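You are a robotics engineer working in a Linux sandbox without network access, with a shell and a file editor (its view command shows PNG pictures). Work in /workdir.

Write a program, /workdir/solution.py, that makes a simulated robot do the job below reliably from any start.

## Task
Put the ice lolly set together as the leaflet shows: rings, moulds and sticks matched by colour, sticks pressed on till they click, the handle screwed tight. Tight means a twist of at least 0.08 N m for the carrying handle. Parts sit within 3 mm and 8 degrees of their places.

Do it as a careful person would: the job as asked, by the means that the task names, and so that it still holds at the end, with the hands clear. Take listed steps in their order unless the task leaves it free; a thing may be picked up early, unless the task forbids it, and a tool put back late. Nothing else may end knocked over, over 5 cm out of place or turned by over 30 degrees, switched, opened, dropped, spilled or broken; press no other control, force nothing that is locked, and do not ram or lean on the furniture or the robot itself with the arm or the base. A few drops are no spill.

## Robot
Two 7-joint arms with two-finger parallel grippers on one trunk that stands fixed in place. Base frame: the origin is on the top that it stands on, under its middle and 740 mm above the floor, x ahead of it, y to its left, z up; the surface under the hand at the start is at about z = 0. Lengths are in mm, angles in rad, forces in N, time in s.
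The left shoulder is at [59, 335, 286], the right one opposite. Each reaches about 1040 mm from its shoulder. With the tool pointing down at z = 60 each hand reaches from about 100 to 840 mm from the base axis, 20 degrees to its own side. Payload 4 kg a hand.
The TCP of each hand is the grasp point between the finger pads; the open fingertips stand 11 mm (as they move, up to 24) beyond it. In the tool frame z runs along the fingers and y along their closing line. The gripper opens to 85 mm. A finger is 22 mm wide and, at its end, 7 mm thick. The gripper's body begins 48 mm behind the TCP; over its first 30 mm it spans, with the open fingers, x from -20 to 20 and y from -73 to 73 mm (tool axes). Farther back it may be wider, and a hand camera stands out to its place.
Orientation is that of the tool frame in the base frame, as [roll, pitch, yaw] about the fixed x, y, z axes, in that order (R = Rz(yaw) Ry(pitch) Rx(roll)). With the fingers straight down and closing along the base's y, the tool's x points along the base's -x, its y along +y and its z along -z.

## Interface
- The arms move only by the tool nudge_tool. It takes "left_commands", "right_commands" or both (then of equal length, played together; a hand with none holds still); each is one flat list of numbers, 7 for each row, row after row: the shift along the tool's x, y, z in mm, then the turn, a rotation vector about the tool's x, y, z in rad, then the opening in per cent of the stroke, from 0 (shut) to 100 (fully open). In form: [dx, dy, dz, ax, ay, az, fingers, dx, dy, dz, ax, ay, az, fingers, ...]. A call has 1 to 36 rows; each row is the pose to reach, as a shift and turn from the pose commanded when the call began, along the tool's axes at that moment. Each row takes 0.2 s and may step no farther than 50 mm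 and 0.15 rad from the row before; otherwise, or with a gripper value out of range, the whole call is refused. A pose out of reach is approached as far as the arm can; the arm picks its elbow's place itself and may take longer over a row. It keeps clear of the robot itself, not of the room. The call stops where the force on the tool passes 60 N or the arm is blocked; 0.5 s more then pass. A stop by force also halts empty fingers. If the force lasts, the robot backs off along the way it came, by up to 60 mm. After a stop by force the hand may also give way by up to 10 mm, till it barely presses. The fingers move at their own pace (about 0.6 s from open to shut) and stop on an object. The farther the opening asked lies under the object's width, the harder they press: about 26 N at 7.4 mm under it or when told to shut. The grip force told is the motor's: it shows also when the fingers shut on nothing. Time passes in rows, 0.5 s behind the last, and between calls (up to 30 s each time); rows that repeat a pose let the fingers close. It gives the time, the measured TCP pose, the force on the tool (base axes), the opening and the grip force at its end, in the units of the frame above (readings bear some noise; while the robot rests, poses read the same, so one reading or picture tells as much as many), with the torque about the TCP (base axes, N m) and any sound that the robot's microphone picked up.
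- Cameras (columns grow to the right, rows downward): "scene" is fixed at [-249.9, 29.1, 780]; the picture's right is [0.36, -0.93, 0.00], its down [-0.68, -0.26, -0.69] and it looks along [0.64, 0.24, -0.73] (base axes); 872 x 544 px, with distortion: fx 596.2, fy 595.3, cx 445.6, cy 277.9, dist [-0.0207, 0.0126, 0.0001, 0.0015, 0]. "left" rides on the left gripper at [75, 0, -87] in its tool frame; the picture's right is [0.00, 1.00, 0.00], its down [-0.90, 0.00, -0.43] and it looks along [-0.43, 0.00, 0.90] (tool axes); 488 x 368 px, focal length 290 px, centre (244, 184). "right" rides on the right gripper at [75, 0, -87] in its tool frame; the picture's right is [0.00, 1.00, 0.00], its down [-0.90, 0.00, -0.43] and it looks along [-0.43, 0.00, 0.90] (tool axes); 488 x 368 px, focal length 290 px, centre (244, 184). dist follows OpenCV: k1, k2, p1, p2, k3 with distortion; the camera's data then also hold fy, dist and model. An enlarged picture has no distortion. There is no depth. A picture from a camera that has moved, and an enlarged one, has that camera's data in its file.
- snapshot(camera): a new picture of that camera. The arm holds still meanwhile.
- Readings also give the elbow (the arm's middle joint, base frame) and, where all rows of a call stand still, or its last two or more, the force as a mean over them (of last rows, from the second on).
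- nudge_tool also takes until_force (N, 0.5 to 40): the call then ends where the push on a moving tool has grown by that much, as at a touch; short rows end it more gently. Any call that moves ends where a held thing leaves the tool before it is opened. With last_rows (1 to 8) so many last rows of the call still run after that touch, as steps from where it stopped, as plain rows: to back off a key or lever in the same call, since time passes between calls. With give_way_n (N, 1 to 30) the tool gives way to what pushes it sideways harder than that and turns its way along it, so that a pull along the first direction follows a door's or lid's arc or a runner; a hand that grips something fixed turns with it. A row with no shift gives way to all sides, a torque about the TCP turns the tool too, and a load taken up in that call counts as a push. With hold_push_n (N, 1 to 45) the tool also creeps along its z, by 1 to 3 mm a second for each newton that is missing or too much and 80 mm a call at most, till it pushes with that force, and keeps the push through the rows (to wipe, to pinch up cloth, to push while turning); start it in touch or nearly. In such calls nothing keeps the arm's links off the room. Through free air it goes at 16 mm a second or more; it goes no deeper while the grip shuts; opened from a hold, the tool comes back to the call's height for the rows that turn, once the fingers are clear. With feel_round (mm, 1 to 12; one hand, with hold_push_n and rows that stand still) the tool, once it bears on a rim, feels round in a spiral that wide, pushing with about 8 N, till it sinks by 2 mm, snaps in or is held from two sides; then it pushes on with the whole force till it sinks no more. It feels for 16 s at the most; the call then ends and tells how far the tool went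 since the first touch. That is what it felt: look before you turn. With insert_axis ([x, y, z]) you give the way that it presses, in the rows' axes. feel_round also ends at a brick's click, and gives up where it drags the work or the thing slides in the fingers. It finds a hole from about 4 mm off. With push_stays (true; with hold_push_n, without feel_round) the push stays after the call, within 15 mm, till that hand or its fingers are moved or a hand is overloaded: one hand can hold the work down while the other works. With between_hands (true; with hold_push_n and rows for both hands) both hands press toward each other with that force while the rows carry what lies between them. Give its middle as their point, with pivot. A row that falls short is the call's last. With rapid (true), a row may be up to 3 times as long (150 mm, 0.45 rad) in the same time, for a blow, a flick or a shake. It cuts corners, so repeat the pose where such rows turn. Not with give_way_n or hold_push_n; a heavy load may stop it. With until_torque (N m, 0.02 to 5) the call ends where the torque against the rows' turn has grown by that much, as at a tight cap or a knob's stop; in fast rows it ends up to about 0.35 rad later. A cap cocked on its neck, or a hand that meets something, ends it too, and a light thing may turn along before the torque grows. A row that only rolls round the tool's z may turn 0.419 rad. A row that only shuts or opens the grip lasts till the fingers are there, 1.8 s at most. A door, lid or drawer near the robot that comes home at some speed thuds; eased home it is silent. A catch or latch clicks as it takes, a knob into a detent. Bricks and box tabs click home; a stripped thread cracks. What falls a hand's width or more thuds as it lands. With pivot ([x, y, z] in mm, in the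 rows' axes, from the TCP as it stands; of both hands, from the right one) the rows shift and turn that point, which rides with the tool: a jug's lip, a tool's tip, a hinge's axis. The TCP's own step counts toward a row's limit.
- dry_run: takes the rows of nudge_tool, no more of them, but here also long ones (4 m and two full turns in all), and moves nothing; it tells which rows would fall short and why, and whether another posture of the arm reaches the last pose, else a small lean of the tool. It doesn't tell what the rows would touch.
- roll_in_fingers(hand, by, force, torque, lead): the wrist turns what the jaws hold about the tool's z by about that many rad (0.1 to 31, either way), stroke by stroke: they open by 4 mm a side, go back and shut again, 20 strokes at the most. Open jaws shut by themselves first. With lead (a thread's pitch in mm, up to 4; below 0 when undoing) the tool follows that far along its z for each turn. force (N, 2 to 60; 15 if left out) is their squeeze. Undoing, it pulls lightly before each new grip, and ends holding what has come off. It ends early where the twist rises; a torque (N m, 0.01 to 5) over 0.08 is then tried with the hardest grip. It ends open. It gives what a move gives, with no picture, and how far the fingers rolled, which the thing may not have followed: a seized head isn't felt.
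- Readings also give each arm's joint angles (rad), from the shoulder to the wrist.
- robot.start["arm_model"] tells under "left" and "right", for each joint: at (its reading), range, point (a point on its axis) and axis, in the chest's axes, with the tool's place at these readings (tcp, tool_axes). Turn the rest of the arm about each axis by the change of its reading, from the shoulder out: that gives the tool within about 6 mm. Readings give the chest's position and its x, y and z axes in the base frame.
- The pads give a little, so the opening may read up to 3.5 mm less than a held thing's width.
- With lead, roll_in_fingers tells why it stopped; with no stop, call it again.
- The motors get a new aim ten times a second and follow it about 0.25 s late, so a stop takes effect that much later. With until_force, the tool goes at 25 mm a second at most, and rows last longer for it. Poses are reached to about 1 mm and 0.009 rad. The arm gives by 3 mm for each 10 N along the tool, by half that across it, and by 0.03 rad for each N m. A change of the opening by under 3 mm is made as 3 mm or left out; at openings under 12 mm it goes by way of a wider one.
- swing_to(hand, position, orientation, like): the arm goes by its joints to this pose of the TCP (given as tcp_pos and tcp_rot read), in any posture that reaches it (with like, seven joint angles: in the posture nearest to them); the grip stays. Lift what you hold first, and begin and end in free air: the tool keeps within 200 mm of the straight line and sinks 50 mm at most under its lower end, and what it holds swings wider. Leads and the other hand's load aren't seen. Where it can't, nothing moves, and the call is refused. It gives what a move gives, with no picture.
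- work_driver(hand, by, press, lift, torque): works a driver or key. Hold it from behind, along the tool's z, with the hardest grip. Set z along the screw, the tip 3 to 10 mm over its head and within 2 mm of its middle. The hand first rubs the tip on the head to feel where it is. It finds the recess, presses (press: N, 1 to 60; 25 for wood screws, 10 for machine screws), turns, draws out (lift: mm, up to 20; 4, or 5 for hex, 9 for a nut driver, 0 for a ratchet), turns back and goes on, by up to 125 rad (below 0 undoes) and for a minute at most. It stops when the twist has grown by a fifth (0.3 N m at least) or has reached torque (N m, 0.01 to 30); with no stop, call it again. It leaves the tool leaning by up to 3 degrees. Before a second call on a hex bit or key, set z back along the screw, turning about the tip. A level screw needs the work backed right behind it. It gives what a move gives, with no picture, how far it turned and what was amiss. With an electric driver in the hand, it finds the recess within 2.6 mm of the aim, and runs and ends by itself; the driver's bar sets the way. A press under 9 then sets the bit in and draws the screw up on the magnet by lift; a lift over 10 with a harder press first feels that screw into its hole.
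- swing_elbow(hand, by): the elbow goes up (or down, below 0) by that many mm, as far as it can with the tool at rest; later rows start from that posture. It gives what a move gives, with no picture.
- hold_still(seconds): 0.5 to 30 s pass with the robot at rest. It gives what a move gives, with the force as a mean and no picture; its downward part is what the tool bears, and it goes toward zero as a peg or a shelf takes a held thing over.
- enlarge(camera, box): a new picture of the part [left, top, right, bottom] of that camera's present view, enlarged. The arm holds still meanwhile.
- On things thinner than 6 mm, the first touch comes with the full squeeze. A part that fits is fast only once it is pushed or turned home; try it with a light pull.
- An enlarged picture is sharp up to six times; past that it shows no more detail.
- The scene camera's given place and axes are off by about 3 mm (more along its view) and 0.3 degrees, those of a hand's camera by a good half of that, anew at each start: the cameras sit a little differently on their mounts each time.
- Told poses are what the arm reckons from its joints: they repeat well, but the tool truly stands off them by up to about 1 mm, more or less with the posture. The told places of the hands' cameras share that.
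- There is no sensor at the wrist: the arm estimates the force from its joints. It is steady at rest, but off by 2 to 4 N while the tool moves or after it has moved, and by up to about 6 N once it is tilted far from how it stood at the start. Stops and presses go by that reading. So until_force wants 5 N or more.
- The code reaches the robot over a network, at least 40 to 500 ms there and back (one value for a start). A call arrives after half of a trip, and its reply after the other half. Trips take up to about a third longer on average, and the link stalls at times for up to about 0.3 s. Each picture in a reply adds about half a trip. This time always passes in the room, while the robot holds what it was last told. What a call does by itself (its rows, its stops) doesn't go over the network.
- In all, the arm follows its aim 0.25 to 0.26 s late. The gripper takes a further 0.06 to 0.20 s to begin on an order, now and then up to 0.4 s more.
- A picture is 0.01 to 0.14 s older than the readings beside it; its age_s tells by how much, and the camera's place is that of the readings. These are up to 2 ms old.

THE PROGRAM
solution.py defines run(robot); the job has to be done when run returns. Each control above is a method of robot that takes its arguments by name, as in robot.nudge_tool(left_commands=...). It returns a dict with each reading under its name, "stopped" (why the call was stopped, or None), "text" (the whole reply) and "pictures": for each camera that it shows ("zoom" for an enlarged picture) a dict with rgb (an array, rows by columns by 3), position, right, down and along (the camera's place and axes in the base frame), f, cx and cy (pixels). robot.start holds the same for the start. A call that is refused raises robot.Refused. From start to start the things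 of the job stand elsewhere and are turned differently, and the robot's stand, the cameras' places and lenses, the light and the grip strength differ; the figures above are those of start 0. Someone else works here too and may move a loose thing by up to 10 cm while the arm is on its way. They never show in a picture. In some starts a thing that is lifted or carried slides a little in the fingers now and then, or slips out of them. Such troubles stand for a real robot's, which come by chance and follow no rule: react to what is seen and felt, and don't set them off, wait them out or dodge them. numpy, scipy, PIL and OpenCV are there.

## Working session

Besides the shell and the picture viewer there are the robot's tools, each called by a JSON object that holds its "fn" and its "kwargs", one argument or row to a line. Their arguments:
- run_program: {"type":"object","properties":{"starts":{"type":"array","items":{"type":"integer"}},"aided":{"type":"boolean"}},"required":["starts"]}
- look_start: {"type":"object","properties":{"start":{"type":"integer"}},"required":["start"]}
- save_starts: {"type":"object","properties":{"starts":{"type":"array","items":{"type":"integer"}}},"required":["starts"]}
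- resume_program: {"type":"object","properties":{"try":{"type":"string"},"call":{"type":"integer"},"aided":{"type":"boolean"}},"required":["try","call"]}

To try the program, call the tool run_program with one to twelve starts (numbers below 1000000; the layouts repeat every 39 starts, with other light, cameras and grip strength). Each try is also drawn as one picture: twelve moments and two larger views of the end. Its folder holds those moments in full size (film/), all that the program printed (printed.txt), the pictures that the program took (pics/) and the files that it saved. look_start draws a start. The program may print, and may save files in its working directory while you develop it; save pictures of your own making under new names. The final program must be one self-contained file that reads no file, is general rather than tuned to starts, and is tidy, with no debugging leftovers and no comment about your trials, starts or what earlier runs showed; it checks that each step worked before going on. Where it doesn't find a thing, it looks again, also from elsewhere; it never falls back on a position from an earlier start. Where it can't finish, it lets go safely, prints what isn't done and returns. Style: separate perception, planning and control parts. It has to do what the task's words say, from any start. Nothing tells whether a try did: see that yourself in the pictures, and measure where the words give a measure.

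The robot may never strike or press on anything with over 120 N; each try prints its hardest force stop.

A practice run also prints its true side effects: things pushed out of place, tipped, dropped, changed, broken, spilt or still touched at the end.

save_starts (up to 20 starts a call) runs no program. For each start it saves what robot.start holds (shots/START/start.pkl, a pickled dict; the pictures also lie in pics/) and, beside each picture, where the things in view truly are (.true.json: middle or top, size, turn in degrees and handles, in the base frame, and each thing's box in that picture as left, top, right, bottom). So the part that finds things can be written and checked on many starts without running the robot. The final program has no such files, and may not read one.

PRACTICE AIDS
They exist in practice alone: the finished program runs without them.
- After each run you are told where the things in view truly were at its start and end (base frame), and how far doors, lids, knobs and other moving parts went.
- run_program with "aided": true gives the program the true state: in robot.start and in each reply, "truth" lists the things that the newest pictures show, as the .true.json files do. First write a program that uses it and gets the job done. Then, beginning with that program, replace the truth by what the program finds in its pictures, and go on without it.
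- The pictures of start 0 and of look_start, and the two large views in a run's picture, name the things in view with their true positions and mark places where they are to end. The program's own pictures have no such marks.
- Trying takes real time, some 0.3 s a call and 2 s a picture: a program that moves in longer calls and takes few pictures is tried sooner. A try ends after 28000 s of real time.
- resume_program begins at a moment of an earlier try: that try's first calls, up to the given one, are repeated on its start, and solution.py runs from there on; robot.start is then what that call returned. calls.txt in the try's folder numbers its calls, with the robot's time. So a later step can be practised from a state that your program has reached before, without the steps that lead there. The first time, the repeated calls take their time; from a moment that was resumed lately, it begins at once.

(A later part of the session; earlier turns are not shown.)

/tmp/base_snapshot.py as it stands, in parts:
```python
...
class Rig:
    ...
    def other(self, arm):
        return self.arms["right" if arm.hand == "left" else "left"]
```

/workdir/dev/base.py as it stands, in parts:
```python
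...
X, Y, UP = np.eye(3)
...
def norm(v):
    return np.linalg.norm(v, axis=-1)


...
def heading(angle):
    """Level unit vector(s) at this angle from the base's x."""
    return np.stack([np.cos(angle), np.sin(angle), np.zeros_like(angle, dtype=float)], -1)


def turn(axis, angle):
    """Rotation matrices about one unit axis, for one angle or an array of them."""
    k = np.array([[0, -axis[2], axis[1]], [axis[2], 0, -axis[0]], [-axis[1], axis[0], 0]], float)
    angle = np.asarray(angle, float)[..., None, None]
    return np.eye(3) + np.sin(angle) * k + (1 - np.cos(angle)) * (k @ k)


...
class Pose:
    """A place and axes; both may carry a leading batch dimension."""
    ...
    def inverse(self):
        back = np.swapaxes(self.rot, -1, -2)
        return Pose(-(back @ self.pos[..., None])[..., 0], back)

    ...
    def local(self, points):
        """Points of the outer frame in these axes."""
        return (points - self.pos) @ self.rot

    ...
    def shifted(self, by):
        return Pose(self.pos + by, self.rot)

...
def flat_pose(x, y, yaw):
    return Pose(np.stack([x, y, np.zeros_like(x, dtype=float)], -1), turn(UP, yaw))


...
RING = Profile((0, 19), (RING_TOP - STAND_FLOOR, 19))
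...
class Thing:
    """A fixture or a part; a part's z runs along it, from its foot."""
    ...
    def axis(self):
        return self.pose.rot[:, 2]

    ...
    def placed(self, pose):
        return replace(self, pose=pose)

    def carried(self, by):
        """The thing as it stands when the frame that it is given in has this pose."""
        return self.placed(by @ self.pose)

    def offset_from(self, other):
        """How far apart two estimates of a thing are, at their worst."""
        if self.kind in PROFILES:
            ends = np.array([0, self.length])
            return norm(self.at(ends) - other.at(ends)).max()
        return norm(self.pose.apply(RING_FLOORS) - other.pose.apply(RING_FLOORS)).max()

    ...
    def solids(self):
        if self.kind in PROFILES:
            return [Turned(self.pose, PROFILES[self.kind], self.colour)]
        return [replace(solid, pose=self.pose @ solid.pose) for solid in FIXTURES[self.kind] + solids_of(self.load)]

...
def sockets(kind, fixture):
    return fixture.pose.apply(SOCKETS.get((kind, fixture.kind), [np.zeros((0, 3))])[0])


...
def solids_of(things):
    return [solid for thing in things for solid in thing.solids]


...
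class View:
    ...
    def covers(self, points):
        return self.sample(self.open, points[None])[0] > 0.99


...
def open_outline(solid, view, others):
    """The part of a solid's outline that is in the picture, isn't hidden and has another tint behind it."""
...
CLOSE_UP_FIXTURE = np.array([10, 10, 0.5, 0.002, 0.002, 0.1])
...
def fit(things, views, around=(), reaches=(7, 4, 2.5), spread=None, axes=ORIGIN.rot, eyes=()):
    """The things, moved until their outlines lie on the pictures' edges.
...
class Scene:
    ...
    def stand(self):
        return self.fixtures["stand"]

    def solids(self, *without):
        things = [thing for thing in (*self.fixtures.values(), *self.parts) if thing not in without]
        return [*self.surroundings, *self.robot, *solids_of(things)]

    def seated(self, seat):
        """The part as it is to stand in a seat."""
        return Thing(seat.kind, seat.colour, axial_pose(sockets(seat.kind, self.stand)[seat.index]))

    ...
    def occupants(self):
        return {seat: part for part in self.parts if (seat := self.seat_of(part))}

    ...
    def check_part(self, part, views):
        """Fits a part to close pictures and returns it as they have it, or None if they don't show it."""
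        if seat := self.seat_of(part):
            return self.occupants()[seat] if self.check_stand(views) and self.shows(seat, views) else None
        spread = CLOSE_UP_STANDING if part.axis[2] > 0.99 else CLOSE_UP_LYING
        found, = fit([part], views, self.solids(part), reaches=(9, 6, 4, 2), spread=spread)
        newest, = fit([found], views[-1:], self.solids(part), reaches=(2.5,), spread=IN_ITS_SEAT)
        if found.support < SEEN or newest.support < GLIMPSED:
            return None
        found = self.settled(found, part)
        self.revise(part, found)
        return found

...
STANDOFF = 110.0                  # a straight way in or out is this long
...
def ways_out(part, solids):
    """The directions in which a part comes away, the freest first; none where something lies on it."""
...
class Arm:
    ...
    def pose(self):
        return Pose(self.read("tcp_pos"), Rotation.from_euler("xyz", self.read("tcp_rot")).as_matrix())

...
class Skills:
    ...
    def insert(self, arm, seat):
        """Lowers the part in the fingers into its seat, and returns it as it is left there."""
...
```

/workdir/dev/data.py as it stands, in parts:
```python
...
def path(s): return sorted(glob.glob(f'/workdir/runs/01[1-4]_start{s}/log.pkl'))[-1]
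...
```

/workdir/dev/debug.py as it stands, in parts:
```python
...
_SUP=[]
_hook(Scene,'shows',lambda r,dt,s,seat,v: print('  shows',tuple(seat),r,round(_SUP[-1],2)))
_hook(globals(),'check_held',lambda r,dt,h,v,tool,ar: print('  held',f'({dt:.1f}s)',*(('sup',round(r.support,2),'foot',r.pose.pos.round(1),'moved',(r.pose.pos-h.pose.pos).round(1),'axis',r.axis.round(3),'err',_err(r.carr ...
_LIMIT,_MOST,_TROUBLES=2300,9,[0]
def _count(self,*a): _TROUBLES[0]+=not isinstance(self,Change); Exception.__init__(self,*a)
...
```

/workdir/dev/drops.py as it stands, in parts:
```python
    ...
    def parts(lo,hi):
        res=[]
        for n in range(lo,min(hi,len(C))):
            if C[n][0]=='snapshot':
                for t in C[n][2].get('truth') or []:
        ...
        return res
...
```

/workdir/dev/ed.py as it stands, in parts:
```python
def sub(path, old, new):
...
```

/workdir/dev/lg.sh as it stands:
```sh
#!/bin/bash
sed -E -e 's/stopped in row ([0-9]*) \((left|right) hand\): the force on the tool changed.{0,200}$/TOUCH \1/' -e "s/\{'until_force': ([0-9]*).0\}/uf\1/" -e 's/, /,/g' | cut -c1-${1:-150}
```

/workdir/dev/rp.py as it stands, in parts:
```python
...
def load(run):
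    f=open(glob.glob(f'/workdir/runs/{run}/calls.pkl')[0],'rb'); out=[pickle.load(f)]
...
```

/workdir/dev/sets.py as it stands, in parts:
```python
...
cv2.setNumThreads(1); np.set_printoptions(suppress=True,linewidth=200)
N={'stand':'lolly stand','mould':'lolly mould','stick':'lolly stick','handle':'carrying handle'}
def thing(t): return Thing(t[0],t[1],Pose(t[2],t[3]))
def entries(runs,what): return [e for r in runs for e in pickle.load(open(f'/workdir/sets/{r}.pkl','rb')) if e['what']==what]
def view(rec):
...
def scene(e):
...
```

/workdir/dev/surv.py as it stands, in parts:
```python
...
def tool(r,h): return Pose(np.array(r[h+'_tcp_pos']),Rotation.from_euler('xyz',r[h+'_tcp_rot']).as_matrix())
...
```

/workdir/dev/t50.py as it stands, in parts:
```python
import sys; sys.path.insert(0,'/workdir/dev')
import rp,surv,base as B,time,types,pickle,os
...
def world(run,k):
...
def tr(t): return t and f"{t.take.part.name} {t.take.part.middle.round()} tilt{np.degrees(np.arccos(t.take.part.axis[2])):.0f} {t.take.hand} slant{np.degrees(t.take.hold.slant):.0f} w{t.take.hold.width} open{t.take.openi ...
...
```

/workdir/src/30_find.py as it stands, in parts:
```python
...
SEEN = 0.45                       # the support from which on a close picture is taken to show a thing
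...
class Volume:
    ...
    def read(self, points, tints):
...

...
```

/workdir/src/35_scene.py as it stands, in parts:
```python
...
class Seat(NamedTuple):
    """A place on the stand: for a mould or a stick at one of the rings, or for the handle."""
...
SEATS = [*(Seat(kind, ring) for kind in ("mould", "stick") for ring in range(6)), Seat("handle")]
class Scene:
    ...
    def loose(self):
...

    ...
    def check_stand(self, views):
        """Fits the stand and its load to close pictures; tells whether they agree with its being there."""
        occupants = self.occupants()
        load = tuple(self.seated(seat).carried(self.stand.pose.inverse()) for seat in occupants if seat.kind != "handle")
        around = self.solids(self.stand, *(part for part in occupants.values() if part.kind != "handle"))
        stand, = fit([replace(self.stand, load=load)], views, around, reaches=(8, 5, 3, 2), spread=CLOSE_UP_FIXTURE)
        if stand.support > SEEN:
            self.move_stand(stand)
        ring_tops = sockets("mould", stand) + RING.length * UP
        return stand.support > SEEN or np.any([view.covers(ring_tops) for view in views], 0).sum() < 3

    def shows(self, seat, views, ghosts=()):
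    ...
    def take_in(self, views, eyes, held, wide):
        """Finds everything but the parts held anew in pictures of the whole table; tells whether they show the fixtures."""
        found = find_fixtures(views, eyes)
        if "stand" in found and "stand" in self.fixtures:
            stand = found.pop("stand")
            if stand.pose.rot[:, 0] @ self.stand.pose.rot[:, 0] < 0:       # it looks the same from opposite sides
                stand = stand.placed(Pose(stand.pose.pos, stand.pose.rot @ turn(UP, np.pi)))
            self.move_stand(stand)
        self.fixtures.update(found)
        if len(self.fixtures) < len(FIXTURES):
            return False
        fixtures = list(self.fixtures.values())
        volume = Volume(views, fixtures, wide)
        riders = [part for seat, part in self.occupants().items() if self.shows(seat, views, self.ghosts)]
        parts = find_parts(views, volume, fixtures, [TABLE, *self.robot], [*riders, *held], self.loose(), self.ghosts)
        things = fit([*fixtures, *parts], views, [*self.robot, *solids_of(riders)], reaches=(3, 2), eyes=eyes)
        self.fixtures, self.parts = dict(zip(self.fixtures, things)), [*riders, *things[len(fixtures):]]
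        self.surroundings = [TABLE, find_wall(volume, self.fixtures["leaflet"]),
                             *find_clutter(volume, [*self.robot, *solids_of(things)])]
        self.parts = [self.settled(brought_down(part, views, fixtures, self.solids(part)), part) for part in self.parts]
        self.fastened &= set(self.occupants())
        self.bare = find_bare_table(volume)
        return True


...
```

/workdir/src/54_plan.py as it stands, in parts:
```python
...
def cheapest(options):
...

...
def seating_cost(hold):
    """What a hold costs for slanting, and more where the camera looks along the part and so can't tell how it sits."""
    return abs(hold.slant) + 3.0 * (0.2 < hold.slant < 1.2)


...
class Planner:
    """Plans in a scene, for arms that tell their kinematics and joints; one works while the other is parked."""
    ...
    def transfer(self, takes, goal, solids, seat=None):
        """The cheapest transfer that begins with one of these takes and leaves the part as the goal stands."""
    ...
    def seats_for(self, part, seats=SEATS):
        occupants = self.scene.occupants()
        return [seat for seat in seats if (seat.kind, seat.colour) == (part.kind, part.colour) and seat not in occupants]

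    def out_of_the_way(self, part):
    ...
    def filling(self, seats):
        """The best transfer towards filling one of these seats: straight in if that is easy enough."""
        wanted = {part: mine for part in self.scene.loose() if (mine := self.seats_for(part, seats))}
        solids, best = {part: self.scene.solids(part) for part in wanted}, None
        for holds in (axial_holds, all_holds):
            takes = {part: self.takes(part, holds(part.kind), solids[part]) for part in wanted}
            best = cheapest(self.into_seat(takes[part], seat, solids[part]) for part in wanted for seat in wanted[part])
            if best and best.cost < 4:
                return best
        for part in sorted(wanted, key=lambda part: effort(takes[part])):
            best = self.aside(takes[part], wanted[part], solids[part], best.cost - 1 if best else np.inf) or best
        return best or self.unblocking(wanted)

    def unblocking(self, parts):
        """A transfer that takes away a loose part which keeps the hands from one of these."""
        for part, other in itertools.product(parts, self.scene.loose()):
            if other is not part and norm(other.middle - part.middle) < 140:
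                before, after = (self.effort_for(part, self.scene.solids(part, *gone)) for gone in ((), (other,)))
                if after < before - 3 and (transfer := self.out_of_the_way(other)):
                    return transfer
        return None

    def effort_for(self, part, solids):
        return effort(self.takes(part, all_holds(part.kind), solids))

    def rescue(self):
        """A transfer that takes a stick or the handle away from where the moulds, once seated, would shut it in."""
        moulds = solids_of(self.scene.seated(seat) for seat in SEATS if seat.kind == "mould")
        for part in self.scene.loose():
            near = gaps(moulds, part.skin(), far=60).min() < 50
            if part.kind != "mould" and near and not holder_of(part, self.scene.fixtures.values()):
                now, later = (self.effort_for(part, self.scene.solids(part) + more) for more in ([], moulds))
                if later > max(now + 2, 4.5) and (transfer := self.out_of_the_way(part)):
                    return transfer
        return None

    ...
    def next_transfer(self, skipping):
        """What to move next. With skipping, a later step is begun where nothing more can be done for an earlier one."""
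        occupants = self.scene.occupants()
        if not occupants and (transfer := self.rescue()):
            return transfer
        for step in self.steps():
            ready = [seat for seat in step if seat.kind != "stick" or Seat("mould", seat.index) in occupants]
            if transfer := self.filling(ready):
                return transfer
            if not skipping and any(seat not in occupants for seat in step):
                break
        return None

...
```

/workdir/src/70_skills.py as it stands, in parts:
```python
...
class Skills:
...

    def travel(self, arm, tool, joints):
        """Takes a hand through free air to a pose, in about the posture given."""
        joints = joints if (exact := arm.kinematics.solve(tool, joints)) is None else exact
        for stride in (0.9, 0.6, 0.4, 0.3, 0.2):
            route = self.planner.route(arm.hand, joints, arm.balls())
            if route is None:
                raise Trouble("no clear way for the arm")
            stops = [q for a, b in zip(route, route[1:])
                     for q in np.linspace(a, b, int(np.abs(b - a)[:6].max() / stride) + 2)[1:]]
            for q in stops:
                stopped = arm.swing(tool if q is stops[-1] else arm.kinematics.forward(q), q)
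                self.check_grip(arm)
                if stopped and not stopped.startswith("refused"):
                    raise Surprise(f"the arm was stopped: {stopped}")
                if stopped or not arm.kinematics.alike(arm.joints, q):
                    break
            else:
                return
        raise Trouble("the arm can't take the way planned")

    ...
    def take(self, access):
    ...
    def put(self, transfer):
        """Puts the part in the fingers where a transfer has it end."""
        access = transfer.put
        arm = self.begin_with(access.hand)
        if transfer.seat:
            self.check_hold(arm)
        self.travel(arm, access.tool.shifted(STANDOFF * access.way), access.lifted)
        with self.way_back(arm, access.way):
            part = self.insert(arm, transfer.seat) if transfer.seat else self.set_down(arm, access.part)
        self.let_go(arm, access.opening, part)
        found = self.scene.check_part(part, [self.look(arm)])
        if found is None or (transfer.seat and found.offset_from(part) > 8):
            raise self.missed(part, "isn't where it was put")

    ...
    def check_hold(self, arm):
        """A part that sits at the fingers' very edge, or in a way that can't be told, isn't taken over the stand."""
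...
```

```bash
cd /workdir; export OMP_NUM_THREADS=1 OPENBLAS_NUM_THREADS=1; cat > dev/t55.py <<'EOF'
import sys,glob; sys.path.insert(0,'dev')
from sets import *
TIGHT=np.array([.25,.25,.2,.002,.002,.003]); rng=np.random.default_rng(0); out=[]
for run in sys.argv[2:]:
    E=[e for e in entries([run],'stand') if e['caller']=='check_stand'][:30]
    for e in E:
        vs=[view(r) for r in e['views']]; T=[t for t in e['views'][-1]['truth'] or [] if t['name']=='lolly stand']
        if not T: continue
        s=scene(e); yaw=np.radians(T[0]['yaw']); y0=np.arctan2(s.stand.pose.rot[1,0],s.stand.pose.rot[0,0]); yaw+=np.pi*round((y0-yaw)/np.pi)
        true=s.stand.placed(flat_pose(*np.array(T[0]['centre'][:2],float),yaw))
        occ=s.occupants(); load=tuple(s.seated(k).carried(s.stand.pose.inverse()) for k in occ if k.kind!='handle')
        around=s.solids(s.stand,*(p for p in occ.values() if p.kind!='handle'))
        row=[]
        for d in (0.7,2.5,6):
            prior=Thing('stand','pale',Pose(true.pose.pos+d*heading(rng.uniform(0,6.3)),turn(UP,rng.choice([-1,1])*d*0.006)@true.pose.rot),load=load)
            for spread in (CLOSE_UP_FIXTURE,TIGHT):
                f,=fit([prior],vs,around,reaches=(8,5,3,2),spread=spread); row+=[f.offset_from(true),f.support]
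        t=replace(true,load=load); oth=[*around,*t.solids]
        n=sum(len(open_outline(so,v,oth)[0]) for so in t.solids if so.tint for v in vs)
        tops=np.any([v.covers(sockets('mould',true)+RING.length*UP) for v in vs],0).sum()
        out.append((run,e['views'][-1]['n'],len(vs),n,tops,*row))
pickle.dump(out,open(sys.argv[1],'wb'))
EOF
time (python3 dev/t55.py /tmp/s1.pkl 023_start48 023_start41 022_start61 022_start39 022_start43 021_start5 &  python3 dev/t55.py /tmp/s2.pkl 023_start45 023_start52 023_start61 023_start67 022_start75 022_start74; wait)
```

```text
real	6m6.971s
user	11m51.081s
sys	0m1.479s
```

```bash
cd /workdir; cat > /tmp/an.py <<'EOF'
import pickle,numpy as np
np.set_printoptions(suppress=True,linewidth=200)
R=pickle.load(open('/tmp/s1.pkl','rb'))+pickle.load(open('/tmp/s2.pkl','rb'))
A=np.array([r[2:] for r in R],float); n=A[:,1]; tops=A[:,2]
print(len(A))
for lo,hi in ((0,60),(60,120),(120,200),(200,300),(300,450),(450,2000)):
    m=(n>=lo)&(n<hi)
    if m.sum():
        print(lo,hi,m.sum(),'tops',np.median(tops[m]),*[f'| d{d}: loose {np.median(A[m,3+4*k]):.1f}/{np.percentile(A[m,3+4*k],90):.1f}/{A[m,3+4*k].max():.1f} tight {np.median(A[m,5+4*k]):.1f}/{np.percentile(A[m,5+4*k],90):.1f}/{A[m,5+4*k].max():.1f}' for k,d in enumerate((.7,2.5,6))])
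for th in (-1,0.02,0.04,0.06,0.1,0.15,1):
    s=''
    for k in range(3):
        e=np.where(A[:,4+4*k]>A[:,6+4*k]+th,A[:,3+4*k],A[:,5+4*k]); s+=f' | {np.median(e):.1f} {np.percentile(e,90):.1f} >3:{(e>3).sum()} >4:{(e>4).sum()}'
    print(th,s)
for N in (150,200,300,400):
  for th in (0.06,0.1,0.15):
    s=''
    for k in range(3):
        e=np.where((n>N)|(A[:,4+4*k]>A[:,6+4*k]+th),A[:,3+4*k],A[:,5+4*k]); s+=f' | {np.median(e):.1f} {np.percentile(e,90):.1f} >3:{(e>3).sum()} >4:{(e>4).sum()}'
    print(N,th,s)
EOF
python3 /tmp/an.py
```

```text
341
0 60 15 tops 0.0 | d0.7: loose 6.4/6.6/6.6 tight 0.9/1.0/1.0 | d2.5: loose 6.3/6.5/6.6 tight 3.4/3.4/3.5 | d6: loose 6.4/6.6/6.9 tight 8.1/8.2/8.2
60 120 16 tops 0.0 | d0.7: loose 4.6/6.7/7.8 tight 0.9/1.1/2.0 | d2.5: loose 4.6/6.7/7.9 tight 3.3/3.4/3.4 | d6: loose 4.6/6.7/7.7 tight 8.0/8.1/8.2
120 200 9 tops 0.0 | d0.7: loose 3.2/4.4/4.7 tight 1.0/1.7/2.1 | d2.5: loose 3.2/4.4/4.7 tight 3.2/3.4/3.4 | d6: loose 3.2/4.4/4.7 tight 8.0/8.1/8.1
200 300 8 tops 2.5 | d0.7: loose 1.9/4.1/4.2 tight 0.8/1.3/1.6 | d2.5: loose 1.9/4.1/4.2 tight 3.1/3.6/4.2 | d6: loose 1.9/4.1/4.2 tight 8.0/8.1/8.1
300 450 26 tops 3.0 | d0.7: loose 2.1/3.5/5.7 tight 0.9/1.5/2.4 | d2.5: loose 2.1/3.5/5.7 tight 2.9/3.2/3.4 | d6: loose 2.1/3.5/5.7 tight 8.0/8.1/8.4
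450 2000 267 tops 5.0 | d0.7: loose 1.8/2.8/4.2 tight 1.1/1.7/2.5 | d2.5: loose 1.8/2.8/4.2 tight 1.9/2.9/3.9 | d6: loose 1.8/2.8/4.2 tight 7.4/8.1/8.2
-1  | 1.9 3.6 >3:50 >4:29 | 1.9 3.6 >3:51 >4:29 | 1.9 3.6 >3:50 >4:29
0.02  | 1.5 3.6 >3:48 >4:28 | 1.9 3.6 >3:53 >4:29 | 1.9 3.6 >3:50 >4:29
0.04  | 1.4 3.6 >3:46 >4:28 | 1.9 3.6 >3:53 >4:27 | 1.9 3.6 >3:50 >4:29
0.06  | 1.3 3.6 >3:44 >4:28 | 2.0 3.5 >3:53 >4:26 | 2.0 3.6 >3:50 >4:29
0.1  | 1.2 3.3 >3:37 >4:26 | 2.0 3.4 >3:51 >4:25 | 2.0 3.7 >3:52 >4:30
0.15  | 1.2 2.8 >3:31 >4:25 | 2.0 3.4 >3:52 >4:24 | 2.0 3.7 >3:53 >4:30
1  | 1.1 1.7 >3:0 >4:0 | 2.2 3.3 >3:68 >4:1 | 7.8 8.1 >3:329 >4:310
150 0.06  | 1.9 3.6 >3:50 >4:29 | 1.9 3.6 >3:51 >4:28 | 1.9 3.6 >3:50 >4:29
150 0.1  | 1.9 3.6 >3:48 >4:27 | 1.9 3.6 >3:51 >4:28 | 1.9 3.6 >3:50 >4:29
150 0.15  | 1.9 3.6 >3:48 >4:27 | 1.9 3.5 >3:51 >4:27 | 1.9 3.6 >3:50 >4:29
200 0.06  | 1.9 3.6 >3:50 >4:29 | 1.9 3.6 >3:51 >4:28 | 1.9 3.6 >3:50 >4:29
200 0.1  | 1.9 3.6 >3:48 >4:27 | 1.9 3.6 >3:52 >4:28 | 1.9 3.6 >3:50 >4:29
200 0.15  | 1.9 3.5 >3:46 >4:27 | 1.9 3.5 >3:52 >4:27 | 1.9 3.6 >3:50 >4:29
300 0.06  | 1.9 3.6 >3:50 >4:29 | 1.9 3.6 >3:52 >4:28 | 1.9 3.6 >3:50 >4:29
300 0.1  | 1.9 3.6 >3:48 >4:27 | 1.9 3.6 >3:53 >4:28 | 1.9 3.6 >3:50 >4:29
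300 0.15  | 1.9 3.5 >3:46 >4:27 | 1.9 3.5 >3:54 >4:27 | 1.9 3.6 >3:50 >4:29
400 0.06  | 1.9 3.6 >3:49 >4:29 | 1.9 3.6 >3:52 >4:28 | 1.9 3.6 >3:50 >4:29
400 0.1  | 1.9 3.6 >3:47 >4:27 | 1.9 3.6 >3:53 >4:28 | 1.9 3.6 >3:50 >4:29
400 0.15  | 1.8 3.5 >3:45 >4:27 | 1.9 3.5 >3:54 >4:27 | 1.9 3.6 >3:50 >4:29
```

```bash
cd /workdir; cat >> /tmp/an.py <<'EOF'
print()
for t in range(7):
    m=tops==t
    if m.sum(): print(t,m.sum(),np.percentile(A[m,3],[50,75,90,100]).round(1),'n',np.percentile(n[m],[0,50,100]), sorted({r[0][4:] for r,x in zip(R,m&(A[:,3]>3.5)) if x}))
EOF
python3 /tmp/an.py | tail -8
```

```text
0 32 [6.2 6.5 6.6 7.8] n [ 28.   77.5 204. ] ['start43', 'start48', 'start52', 'start61']
1 9 [3.2 3.6 4.7 5.7] n [ 84. 160. 352.] ['start52', 'start67', 'start75']
2 11 [2.5 3.  3.2 4.3] n [110. 419. 570.] ['start48']
3 38 [2.1 2.9 4.  4.2] n [238.  421.5 766. ] ['start48', 'start61']
4 34 [1.9 2.4 3.1 4. ] n [ 355.  646. 1033.] ['start61', 'start75']
5 91 [1.8 2.4 2.7 3.6] n [ 466.  629. 1158.] ['start61']
6 126 [1.8 2.1 2.5 3.1] n [ 484.  914. 1365.] []
```

```bash
cd /workdir; cat > /tmp/e3.py <<'EOF'
import sys; sys.path.insert(0,'/workdir/dev')
from ed import sub
F,S,P,A,K,J=('src/30_find.py','src/35_scene.py','src/54_plan.py','src/60_arm.py','src/70_skills.py','src/80_job.py')
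sub(S,'''        """Fits the stand and its load to close pictures; tells whether they agree with its being there."""
''','''        """Fits the stand and its load to close pictures that show enough of it; tells whether it may be there."""
        ring_tops = sockets("mould", self.stand) + RING.length * UP
        if np.any([view.covers(ring_tops) for view in views], 0).sum() < 3:
            return True
''')
sub(S,'''        ring_tops = sockets("mould", stand) + RING.length * UP
        return stand.support > SEEN or np.any([view.covers(ring_tops) for view in views], 0).sum() < 3
''','''        return stand.support > SEEN
''')
EOF
python3 /tmp/e3.py; export OMP_NUM_THREADS=1 OPENBLAS_NUM_THREADS=1; python3 dev/build.py; ls v/w_*; cat > /tmp/q.py <<'EOF'
import sys; sys.path.insert(0,'/workdir/dev')
from t50 import *
sc,arms=world('023_start58',3); pl=Planner(sc,arms)
occ=sc.occupants(); print(len(occ),[(p.name,sc.stand.pose.local(p.middle).round(),(p.axis@sc.stand.pose.rot).round(2)) for p in sc.loose()], [tuple(s) for s in SEATS if s not in occ])
part=[p for p in sc.loose() if p.kind=='stick'][0]
import itertools
for n in (0,1,2):
  for rings in itertools.combinations(range(6),n):
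    gone=[p for s,p in occ.items() if s.index in rings and s.kind!='handle']
    t=time.time(); so=sc.solids(part,*gone); print(rings,len(ways_out(part,so)),round(pl.effort_for(part,so),1),round(time.time()-t,1),flush=True)
EOF
python3 /tmp/q.py
```

```text
v/w_022_start45_2.pkl
v/w_022_start75_3.pkl
v/w_023_start58_3.pkl
10 [('handle', array([315., -41.,  17.]), array([ 0.78,  0.63, -0.02])), ('green stick', array([-5., 16., 32.]), array([ 0.17,  0.92, -0.35]))] [('mould', 1), ('stick', 4), ('handle', 0)]
() 3 50.0 1.5
(0,) 3 7.1 0.6
(1,) 4 50.0 2.1
(2,) 8 50.0 1.8
(3,) 3 5.0 0.6
(4,) 3 7.3 0.6
(5,) 3 6.3 0.6
(0, 1) 4 6.7 0.6
(0, 2) 8 6.7 0.4
(0, 3) 3 4.9 0.4
(0, 4) 3 7.1 0.4
(0, 5) 3 4.9 0.4
(1, 2) 9 50.0 1.8
(1, 3) 4 5.0 0.6
(1, 4) 4 7.3 0.6
(1, 5) 4 6.3 0.6
(2, 3) 8 4.4 0.5
(2, 4) 8 7.5 0.4
(2, 5) 8 6.8 0.5
(3, 4) 3 4.5 0.5
(3, 5) 3 4.6 0.5
(4, 5) 3 4.2 0.5
```

```bash
cd /workdir; cat > /tmp/e4.py <<'EOF'
import sys; sys.path.insert(0,'/workdir/dev')
from ed import sub
F,S,P,A,K,J=('src/30_find.py','src/35_scene.py','src/54_plan.py','src/60_arm.py','src/70_skills.py','src/80_job.py')
sub(P,"3.0 * (0.2 < hold.slant < 1.2)","3.0 * (hold.slant > 0.2)")
s=open(P).read(); a=s.index('    def unblocking(self'); b=s.index('    def effort_for(')
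open(P,'w').write(s[:a]+'''    def unblocking(self, parts, others):
        """A transfer that takes away one of the others, if alone or together they keep the hands from one of the parts."""
        for part in parts:
            away = {other: norm(other.middle - part.middle) for other in others if other is not part}
            near = sorted((other for other in away if away[other] < 140), key=away.get)
            now = self.effort_for(part, self.scene.solids(part)) if near else 0.0
            for gone in [[other] for other in near] + [near] * (len(near) > 1):
                helps = self.effort_for(part, self.scene.solids(part, *gone)) < now - 3
                if helps and (transfer := self.out_of_the_way(gone[0])):
                    return transfer
        return None

'''+s[b:])
sub(P,"return best or self.unblocking(wanted)","return best or self.unblocking(wanted, self.scene.loose())")
sub(P,'''    def rescue(self):
''','''    def clearing(self):
        """A transfer that takes away a part which lies on the stand, or else a bare mould that shuts it in."""
        occupants, loose = self.scene.occupants(), self.scene.loose()
        strays = [part for part in loose if norm((part.middle - self.scene.stand.pose.pos)[:2]) < 95]
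        bare = [part for seat, part in occupants.items() if seat.kind == "mould" and Seat("stick", seat.index) not in occupants]
        return cheapest(map(self.out_of_the_way, strays)) or self.unblocking(strays, loose + bare)

    def rescue(self):
''')
sub(P,'''        if not occupants and (transfer := self.rescue()):
            return transfer
''','''        if transfer := self.clearing() or self.rescue():
            return transfer
''')
sub(P,'''        moulds = solids_of(self.scene.seated(seat) for seat in SEATS if seat.kind == "mould")
''','''        occupants = self.scene.occupants()
        moulds = solids_of(self.scene.seated(seat) for seat in SEATS if seat.kind == "mould" and seat not in occupants)
''')
EOF
python3 /tmp/e4.py; export OMP_NUM_THREADS=1 OPENBLAS_NUM_THREADS=1; python3 dev/build.py; cat > /tmp/q.py <<'EOF'
import sys; sys.path.insert(0,'/workdir/dev')
from t50 import *
sc,arms=world('023_start58',3); pl=Planner(sc,arms); sc.parts.append(sc.seated(Seat('mould',1)))
for k in range(7):
    t0=time.time(); t=pl.next_transfer(False); print(tr(t),round(time.time()-t0),flush=True)
    if not t: break
    sc.parts.remove(t.take.part); sc.parts.append(t.put.part)
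EOF
python3 /tmp/q.py; cat dev/t14.py; grep -n "^PLAN\|SURVEY\|SHOVE" runs/023_start58/log.txt | cut -c1-150 | tail -22
```

```text
green mould [427. 398.  49.] tilt0 left slant0 w36 open56 way[0. 0. 1.] -> [400. -60.  39.] cost 0.1+0.1 9
green stick [457. 333.  32.] tilt111 left slant-150 w8 open15 way[0. 0. 1.] -> [320. 520.  23.] cost 3.8+0.5 14
green mould [400. -60.  39.] tilt0 left slant0 w36 open56 way[0. 0. 1.] -> ('mould', 4) cost 0.2+0.2 0
green stick [320. 520.  23.] tilt110 left slant105 w15 open35 way[0. 0. 1.] -> [320. 520.  18.] cost 1.2+0.6 2
green stick [320. 520.  18.] tilt73 left slant-30 w15 open35 way[0. 0. 1.] -> ('stick', 4) cost 1.1+0.4 1
handle [189. 147.  17.] tilt91 right slant-60 w31 open51 way[-0.2 -0.2  1. ] -> ('handle', 0) cost 4.1+1.1 2
None 0
import sys,time; sys.path.insert(0,'dev')
import data,base as B
from base import *
def balls(w,held=None):
    c,r=gripper_balls(round(w))
    if held: k=held.skin(); c=np.vstack([c,k]); r=np.concatenate([r,np.full(len(k),2.)])
    return c,r
for s in map(int,sys.argv[1:]):
    sc,arms=data.world(s,B); pl=Planner(sc,arms); o=[]; t0=time.time(); tr=0; L=0
    for h in HANDS: arms[h].joints=PARKED[h]
    def go(h,q,b):
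        global tr,L
        t=time.time(); r=pl.route(h,q,b); tr+=time.time()-t
        if r is None:
            sp=pl.space(h,sc.solids()); e=np.array([arms[h].joints,q]); o.append(f'NOROUTE {h} {e.round(2).tolist()} {sp.arm_gaps(e,b).round()} {sp.link_gaps(e).round()} {[arms[h].kinematics.forward(x).pos.round().tolist() for x in e]}')
        else: L+=sum(0.75+np.abs(a-b).max()/0.35 for a,b in zip(r,r[1:]))
        arms[h].joints=q
    for n in range(25):
        t=pl.next_transfer(False)
        if not t: break
        h=t.take.hand; p=t.take.part; oh=other_hand(h)
        if np.abs(arms[oh].joints-PARKED[oh]).max()>0.01: go(oh,PARKED[oh],balls(30))
        go(h,t.take.backed,balls(t.take.opening)); sc.parts.remove(p); arms[h].joints=t.take.lifted
        held=p.carried(t.take.tool.inverse()); go(h,t.put.lifted,balls(t.take.hold.width,held)); arms[h].joints=t.put.backed
        sc.parts.append(p.placed(t.put.part.pose))
        if t.cost>3.5 or not t.seat:
            o.append(f"{p.kind[0]}{h[0].upper()}{np.degrees(t.take.hold.slant):.0f}"+('' if t.seat else f'>({t.put.part.middle[0]:.0f},{t.put.part.middle[1]:.0f})')+f":{t.take.cost:.1f}+{t.put.cost:.1f}")
    print(s,len(sc.occupants()),f'n{n} {time.time()-t0:.0f}s/{tr:.0f}s swing{L:.0f}',*o,*[f'LEFT {p.name}{p.middle.round()} t{np.degrees(np.arccos(p.axis[2])):.0f} e{pl.effort_for(p,sc.solids(p)):.1f}' for p in sc.loose()],flush=True)
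    if '-v' in __import__('os').environ.get('V',''):
        for p in sc.loose():
            so=sc.solids(p); T=pl.takes(p,all_holds(p.kind),so); print([(t.hand[0],round(np.degrees(t.hold.slant)),t.hold.width,round(t.cost,1)) for t in T])
            seat=pl.seats_for(p)[0]; g=sc.seated(seat); print(g.pose.pos.round())
            print('puts',sorted({(h[0],round(np.degrees(k.slant))) for h,k in pl.accesses(g,all_holds(p.kind),so,sift=True)}))
            for r in pl.rests(p,so):
                f=pl.transfer(T,r,so); on=pl.takes(r,all_holds(p.kind),so)
                print(r.middle.round(),r.axis.round(1),f and round(f.cost,1),sorted({(t.hand[0],round(np.degrees(t.hold.slant))) for t in on if abs(t.hold.slant)<1.4 and t.hold.width>12}))
394:PLAN 774s (0s) None
395:SHOVE 774s (2s) ('green stick', 'left', array([ 89., 416.,  30.]), array([ 52., -56.,   0.]), np.float64(4.5))
442:SURVEY 938s (51s) True 13 seated 11 ['blue mould 0.00', 'red mould 0.00', 'green mould 0.00', 'green mould 0.00', 'blue mould 0.00', 'red mould 0.
443:PLAN 938s (33s) green stick [157. 346.  23.] tilt112 left slant75 w15 open35 -> ('stick', 4) cost 6.0+2.8
516:SURVEY 1122s (47s) True 13 seated 11 ['blue mould 0.00', 'red mould 0.00', 'green mould 0.00', 'green mould 0.00', 'blue mould 0.00', 'red mould 0
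517:PLAN 1122s (9s) None
518:SHOVE 1122s (0s) None
559:SURVEY 1255s (47s) True 13 seated 11 ['blue mould 0.00', 'red mould 0.00', 'green mould 0.00', 'green mould 0.00', 'blue mould 0.00', 'red mould 0
560:PLAN 1255s (26s) None
561:SHOVE 1255s (0s) None
602:SURVEY 1401s (54s) True 13 seated 11 ['blue mould 0.00', 'red mould 0.00', 'green mould 0.00', 'green mould 0.00', 'blue mould 0.00', 'red mould 0
603:PLAN 1401s (1s) None
604:SHOVE 1401s (0s) None
645:SURVEY 1548s (46s) True 13 seated 11 ['blue mould 0.00', 'red mould 0.00', 'green mould 0.00', 'green mould 0.00', 'blue mould 0.00', 'red mould 0
646:PLAN 1548s (10s) None
647:SHOVE 1548s (0s) None
688:SURVEY 1699s (42s) True 13 seated 11 ['blue mould 0.00', 'red mould 0.00', 'green mould 0.00', 'green mould 0.00', 'blue mould 0.00', 'red mould 0
689:PLAN 1699s (3s) handle [189. 147.  17.] tilt92 right slant-60 w31 open51 -> ('handle', 0) cost 4.0+1.1
861:SURVEY 2095s (37s) True 13 seated 11 ['blue mould 0.00', 'red mould 0.00', 'green mould 0.00', 'green mould 0.00', 'blue mould 0.00', 'red mould 0
862:PLAN 2095s (23s) handle [ 137. -104.   13.] tilt87 right slant-60 w31 open51 -> ('handle', 0) cost 1.2+1.5
911:SURVEY 2270s (35s) True 13 seated 11 ['blue mould 0.00', 'red mould 0.00', 'green mould 0.00', 'green mould 0.00', 'blue mould 0.00', 'red mould 0
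912:PLAN 2270s (8s) handle [140. -96.  14.] tilt87 left slant-60 w31 open51 -> ('handle', 0) cost 1.5+1.1
```

```bash
cd /workdir; cat > /tmp/e5.py <<'EOF'
import sys; sys.path.insert(0,'/workdir/dev')
from ed import sub
F,S,P,A,K,J=('src/30_find.py','src/35_scene.py','src/54_plan.py','src/60_arm.py','src/70_skills.py','src/80_job.py')
sub(S,'''        self.fastened &= set(self.occupants())
''','''        occupants = self.occupants()
        under_sticks = [Seat("mould", seat.index) for seat in occupants if seat.kind == "stick"]
        self.parts += [self.seated(seat) for seat in under_sticks if seat not in occupants]
        self.fastened &= set(occupants)
''')
sub('dev/debug.py','_LIMIT,_MOST,_TROUBLES=2300,9,[0]','_LIMIT,_MOST,_TROUBLES=3200,12,[0]')
sub('dev/debug.py',"lambda r,dt,s,seat,v: print","lambda r,dt,s,seat,*v: print")
EOF
python3 /tmp/e5.py; export OMP_NUM_THREADS=1 OPENBLAS_NUM_THREADS=1; python3 dev/build.py dev/debug.py; sed -n 443,480p runs/023_start58/log.txt | dev/lg.sh 140; head -3 runs/023_start58/calls.txt; wc -l runs/023_start58/calls.txt; ls runs/023_start58
```

```text
PLAN 938s (33s) green stick [157. 346.  23.] tilt112 left slant75 w15 open35 -> ('stick',4) cost 6.0+2.8
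   #411 974s swing r [203.0,-164.7,437.5] F [0.5,-0.4,0.4] Mz -0.14 w 0.0
   #412 975s nudge l [206.0,493.2,438.1] F [1.3,-0.3,0.1] Mz -0.01 w 34.9
   #413 978s swing l [296.6,401.2,314.6] F [0.9,-0.9,-0.3] Mz 0.03 w 34.9
   #414 980s swing l [273.0,277.4,198.4] F [0.4,-1.8,1.0] Mz -0.06 w 34.9
   #415 983s swing l [176.0,235.3,114.1] F [0.6,-2.1,-0.1] Mz -0.01 w 34.9
  part green stick (0.0s) sup 0.85 moved [-0.6 -1.  -0.3] err [-0.5 -2.5 -0. ]
   #418 986s nudge l [168.0,272.0,62.2] F [0.1,-1.2,-0.5] Mz -0.05 w 34.9 uf12
  part green stick (0.1s) sup 0.87 moved [-0.2 -0.5 -0.1] err [-0.7 -3.  -0.1]
   #421 989s nudge l [164.6,297.9,25.9] F [-0.5,-1.9,0.3] Mz -0.01 w 34.9 uf12
   #422 990s nudge l [164.6,297.5,25.8] F [-0.5,-1.8,0.3] Mz 0.08 w 16.8
   #423 993s nudge l [180.2,297.9,78.3] F [-0.1,-0.7,-1.1] Mz -0.13 w 16.8 uf
   #424 994s nudge l [195.9,297.9,130.7] F [1.6,-1.6,-1.3] Mz -0.07 w 16.8
  held (0.8s) sup 0.73 foot [-83.6  -0.5  41.8] moved [-1.  -0.8 -0.1] axis [ 0.965  0.016 -0.262] err [-0.3 -2.   1.1]
 onward (0s) green stick [157. 346.  23.] tilt112 left slant75 w15 open35 -> ('stick',4) cost 0.0+2.8
   #426 998s swing l [192.6,268.8,134.5] F [0.7,-1.6,0.0] Mz 0.0 w 16.8
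   #427 1001s swing l [297.9,254.6,179.9] F [2.1,-2.7,0.2] Mz -0.3 w 15.1
   #428 1004s swing l [423.2,416.7,286.5] F [2.9,-1.6,-0.7] Mz -0.23 w 15.1
   #429 1005s swing l [423.1,415.9,236.8] F [2.7,-1.2,0.4] Mz -0.22 w 15.1
  held (0.4s) sup 0.51 foot [-78.8  -0.7  66.5] moved [ 4.8 -0.1 24.7] axis [ 0.893  0.016 -0.45 ] err [-6.   5.8 -2.1]
   #431 1007s nudge l [423.2,416.1,236.9] F [2.7,-1.3,0.2] Mz -0.22 w 15.1
Trouble: the green stick has slid in the fingers
 onward (0s) green stick [157. 346.  23.] tilt112 left slant63 w15 open35 -> ('stick',4) cost 0.0+1.2
   #432 1008s swing l [422.1,421.9,245.3] F [3.7,-0.4,0.1] Mz -0.47 w 15.1
  held (0.6s) sup 0.08 foot [-78.8  -0.7  66.5] moved [0. 0. 0.] axis [ 0.893  0.016 -0.45 ] err [-5.6  6.5 -0.5]
  stand True [440.2 342.2  -0.4] -134.6 sup 0.89 err [-0.8  1.2 -0.4]
   #434 1013s nudge l [418.7,423.0,157.1] F [3.6,-0.8,0.0] Mz -0.18 w 14.8 uf12
  held (0.5s) sup 0.17 foot [-78.7  -0.7  66.5] moved [ 0.1 -0.  -0. ] axis [ 0.894  0.017 -0.449] err [-6.9  9.7 -1.7]
  stand True [440.6 342.   -1.2] -135.0 sup 0.93 err [-0.4  1.  -1.2]
   #436 1015s nudge l [418.8,422.9,156.2] F [3.8,-0.9,0.0] Mz -0.19 w 14.8
   #437 1016s nudge l [419.8,423.1,155.6] F [3.6,-0.5,-0.7] Mz -0.28 w 14.8
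   #438 1018s nudge l [419.7,423.4,144.3] F [2.9,-1.0,-0.9] Mz -0.16 w 0.0 uf stopped in row 8 (left hand): the held thing left the tool; th
   #439 1020s nudge l [419.7,423.8,245.4] F [2.9,-0.9,0.1] Mz -0.24 w 0.0
Trouble: the green stick slipped out of the fingers
   #440 1033s swing l [312.1,491.1,380.1] F [1.3,-0.2,0.4] Mz 0.12 w 0.0
   #442 1036s swing l [356.7,644.9,379.9] F [1.0,-0.8,1.8] Mz 0.05 w 0.0
   #444 1039s swing l [545.4,548.1,379.9] F [1.1,-0.2,0.2] Mz 0.08 w 0.0
   #446 1042s swing l [400.7,452.2,380.7] F [1.0,-0.7,0.3] Mz 0.01 w 0.0
1 1.6 s nudge_tool
2 2.6 s nudge_tool
3 10.3 s swing_to
887 runs/023_start58/calls.txt
calls.pkl
calls.txt
film
film.png
log.txt
pics
printed.txt
solution.py
```

```bash
cd /workdir; cat > /tmp/e6.py <<'EOF'
import sys; sys.path.insert(0,'/workdir/dev')
from ed import sub
F,S,P,A,K,J=('src/30_find.py','src/35_scene.py','src/54_plan.py','src/60_arm.py','src/70_skills.py','src/80_job.py')
sub(K,'''    def travel(self, arm, tool, joints):
        """Takes a hand through free air to a pose, in about the posture given."""
''','''    def travel(self, arm, tool, joints, to_seat=False):
        """Takes a hand through free air to a pose, in about the posture given; to a seat only while its hold is good."""
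''')
sub(K,'''            for q in stops:
                stopped''','''            for q in stops:
                if to_seat:
                    self.check_hold(arm)
                stopped''')
sub(K,'''        if transfer.seat:
            self.check_hold(arm)
        self.travel(arm, access.tool.shifted(STANDOFF * access.way), access.lifted)
''','''        self.travel(arm, access.tool.shifted(STANDOFF * access.way), access.lifted, to_seat=bool(transfer.seat))
''')
EOF
python3 /tmp/e6.py; export OMP_NUM_THREADS=1 OPENBLAS_NUM_THREADS=1; python3 dev/build.py dev/debug.py; grep -n " 10[12][0-9]\.[0-9] s" runs/023_start58/calls.txt
```

```text
434:434 1013.3 s nudge_tool
435:435 1013.4 s snapshot
436:436 1015.4 s nudge_tool
437:437 1016.2 s nudge_tool
438:438 1018.1 s nudge_tool
439:439 1020.1 s nudge_tool
```

{"fn": "resume_program", "kwargs": {
  "try": "023_start58",
  "call": 439,
  "aided": true
}}

```text
start 58: the program ran to its end; ended at 1715 s after 364 calls; force stops 0; side effects: none; picture: runs/025_start58/film.png
truly, at the start (base frame, mm): lolly stand middle [441.0, 341.0, 22.0], turned -135.0 degrees; lolly mould middle [565.0, 466.0, 47.0], turned -135.0 degrees; lolly mould middle [567.0, 566.0, 47.0], turned -135.0 degrees; lolly mould middle [615.0, 416.0, 47.0], turned -135.0 degrees; lolly mould middle [478.0, 606.0, 17.0], turned -151.0 degrees; lolly mould middle [665.0, 467.0, 47.0], turned -135.0 degrees; lolly mould middle [616.0, 517.0, 47.0], turned -135.0 degrees; lolly stick middle [223.0, 223.0, 59.0], turned -135.0 degrees; lolly stick middle [322.0, 124.0, 59.0], turned -135.0 degrees; lolly stick middle [306.0, 325.0, 23.0], turned -177.0 degrees; lolly stick middle [371.0, 173.0, 59.0], turned -135.0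 degrees; lolly stick middle [251.0, 373.0, 23.0], turned -136.0 degrees; lolly stick middle [272.0, 173.0, 59.0], turned -135.0 degrees; carrying handle middle [190.0, 149.0, 17.0], turned -96.0 degrees; mould board middle [591.0, 491.0, 12.0], turned -135.0 degrees; stick board middle [272.0, 173.0, 30.0], turned -135.0 degrees
truly, at the end (base frame, mm): lolly stand middle [441.0, 341.0, 22.0], turned -135.0 degrees; lolly mould middle [398.0, 299.0, 49.0], turned 179.0 degrees; lolly mould middle [456.0, 282.0, 49.0], turned 165.0 degrees; lolly mould middle [498.0, 325.0, 49.0], turned -166.0 degrees; lolly mould middle [484.0, 383.0, 49.0], turned 60.0 degrees; lolly mould middle [426.0, 400.0, 49.0], turned -104.0 degrees; lolly mould middle [384.0, 357.0, 49.0], turned -121.0 degrees; lolly stick middle [484.0, 383.0, 82.0], turned -134.0 degrees; lolly stick middle [456.0, 282.0, 82.0], turned -125.0 degrees; lolly stick middle [384.0, 357.0, 82.0], turned -25.0 degrees; lolly stick middle [398.0, 299.0, 82.0], turned -106.0 degrees; lolly stick middle [426.0, 400.0, 82.0], turned 63.0 degrees; lolly stick middle [498.0, 325.0, 82.0], turned -76.0 degrees; carrying handle middle [441.0, 341.0, 96.0], turned -135.0 degrees
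```

```bash
cd /workdir; grep -v " swing \|shows" runs/025_start58/log.txt | grep -E "^(PLAN|SURVEY|Trouble|END|The|Not| onward|SHOVE)" | dev/lg.sh 150
```

```text
SURVEY 1097s (50s) True 14 seated 11 ['blue mould 0.75','blue mould 0.00'] 332MB
PLAN 1237s (7s) green mould [426. 399.  49.] tilt1 left slant0 w36 open56 -> [400. -60.  39.] cost 0.1+0.1
 onward (0s) green mould [426. 399.  49.] tilt1 left slant2 w36 open56 -> [400. -60.  39.] cost 0.0+0.1
PLAN 1283s (15s) green stick [457. 333.  32.] tilt110 left slant150 w8 open20 -> [320. 520.  23.] cost 3.8+1.0
 onward (0s) green stick [457. 333.  32.] tilt110 left slant150 w8 open20 -> [320. 520.  23.] cost 0.0+1.0
PLAN 1336s (0s) green mould [399. -60.  39.] tilt0 left slant0 w36 open56 -> ('mould',4) cost 0.3+0.3
 onward (0s) green mould [399. -60.  39.] tilt0 left slant0 w36 open56 -> ('mould',4) cost 0.0+0.3
PLAN 1389s (1s) green stick [322. 501.  24.] tilt112 left slant-75 w15 open35 -> ('stick',4) cost 4.8+1.7
 onward (0s) green stick [322. 501.  24.] tilt112 left slant75 w15 open35 -> ('stick',4) cost 0.0+1.7
Trouble: the green stick has slid in the fingers
 onward (0s) green stick [322. 501.  24.] tilt112 left slant73 w15 open35 -> ('stick',4) cost 0.0+1.3
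PLAN 1443s (1s) handle [189. 148.  17.] tilt91 right slant-60 w31 open51 -> ('handle',0) cost 4.0+1.1
 onward (0s) handle [189. 148.  17.] tilt91 right slant60 w31 open51 -> ('handle',0) cost 0.0+1.1
PLAN 1707s (0s) None
The set is put together.
END 1714s cpu 108s
```

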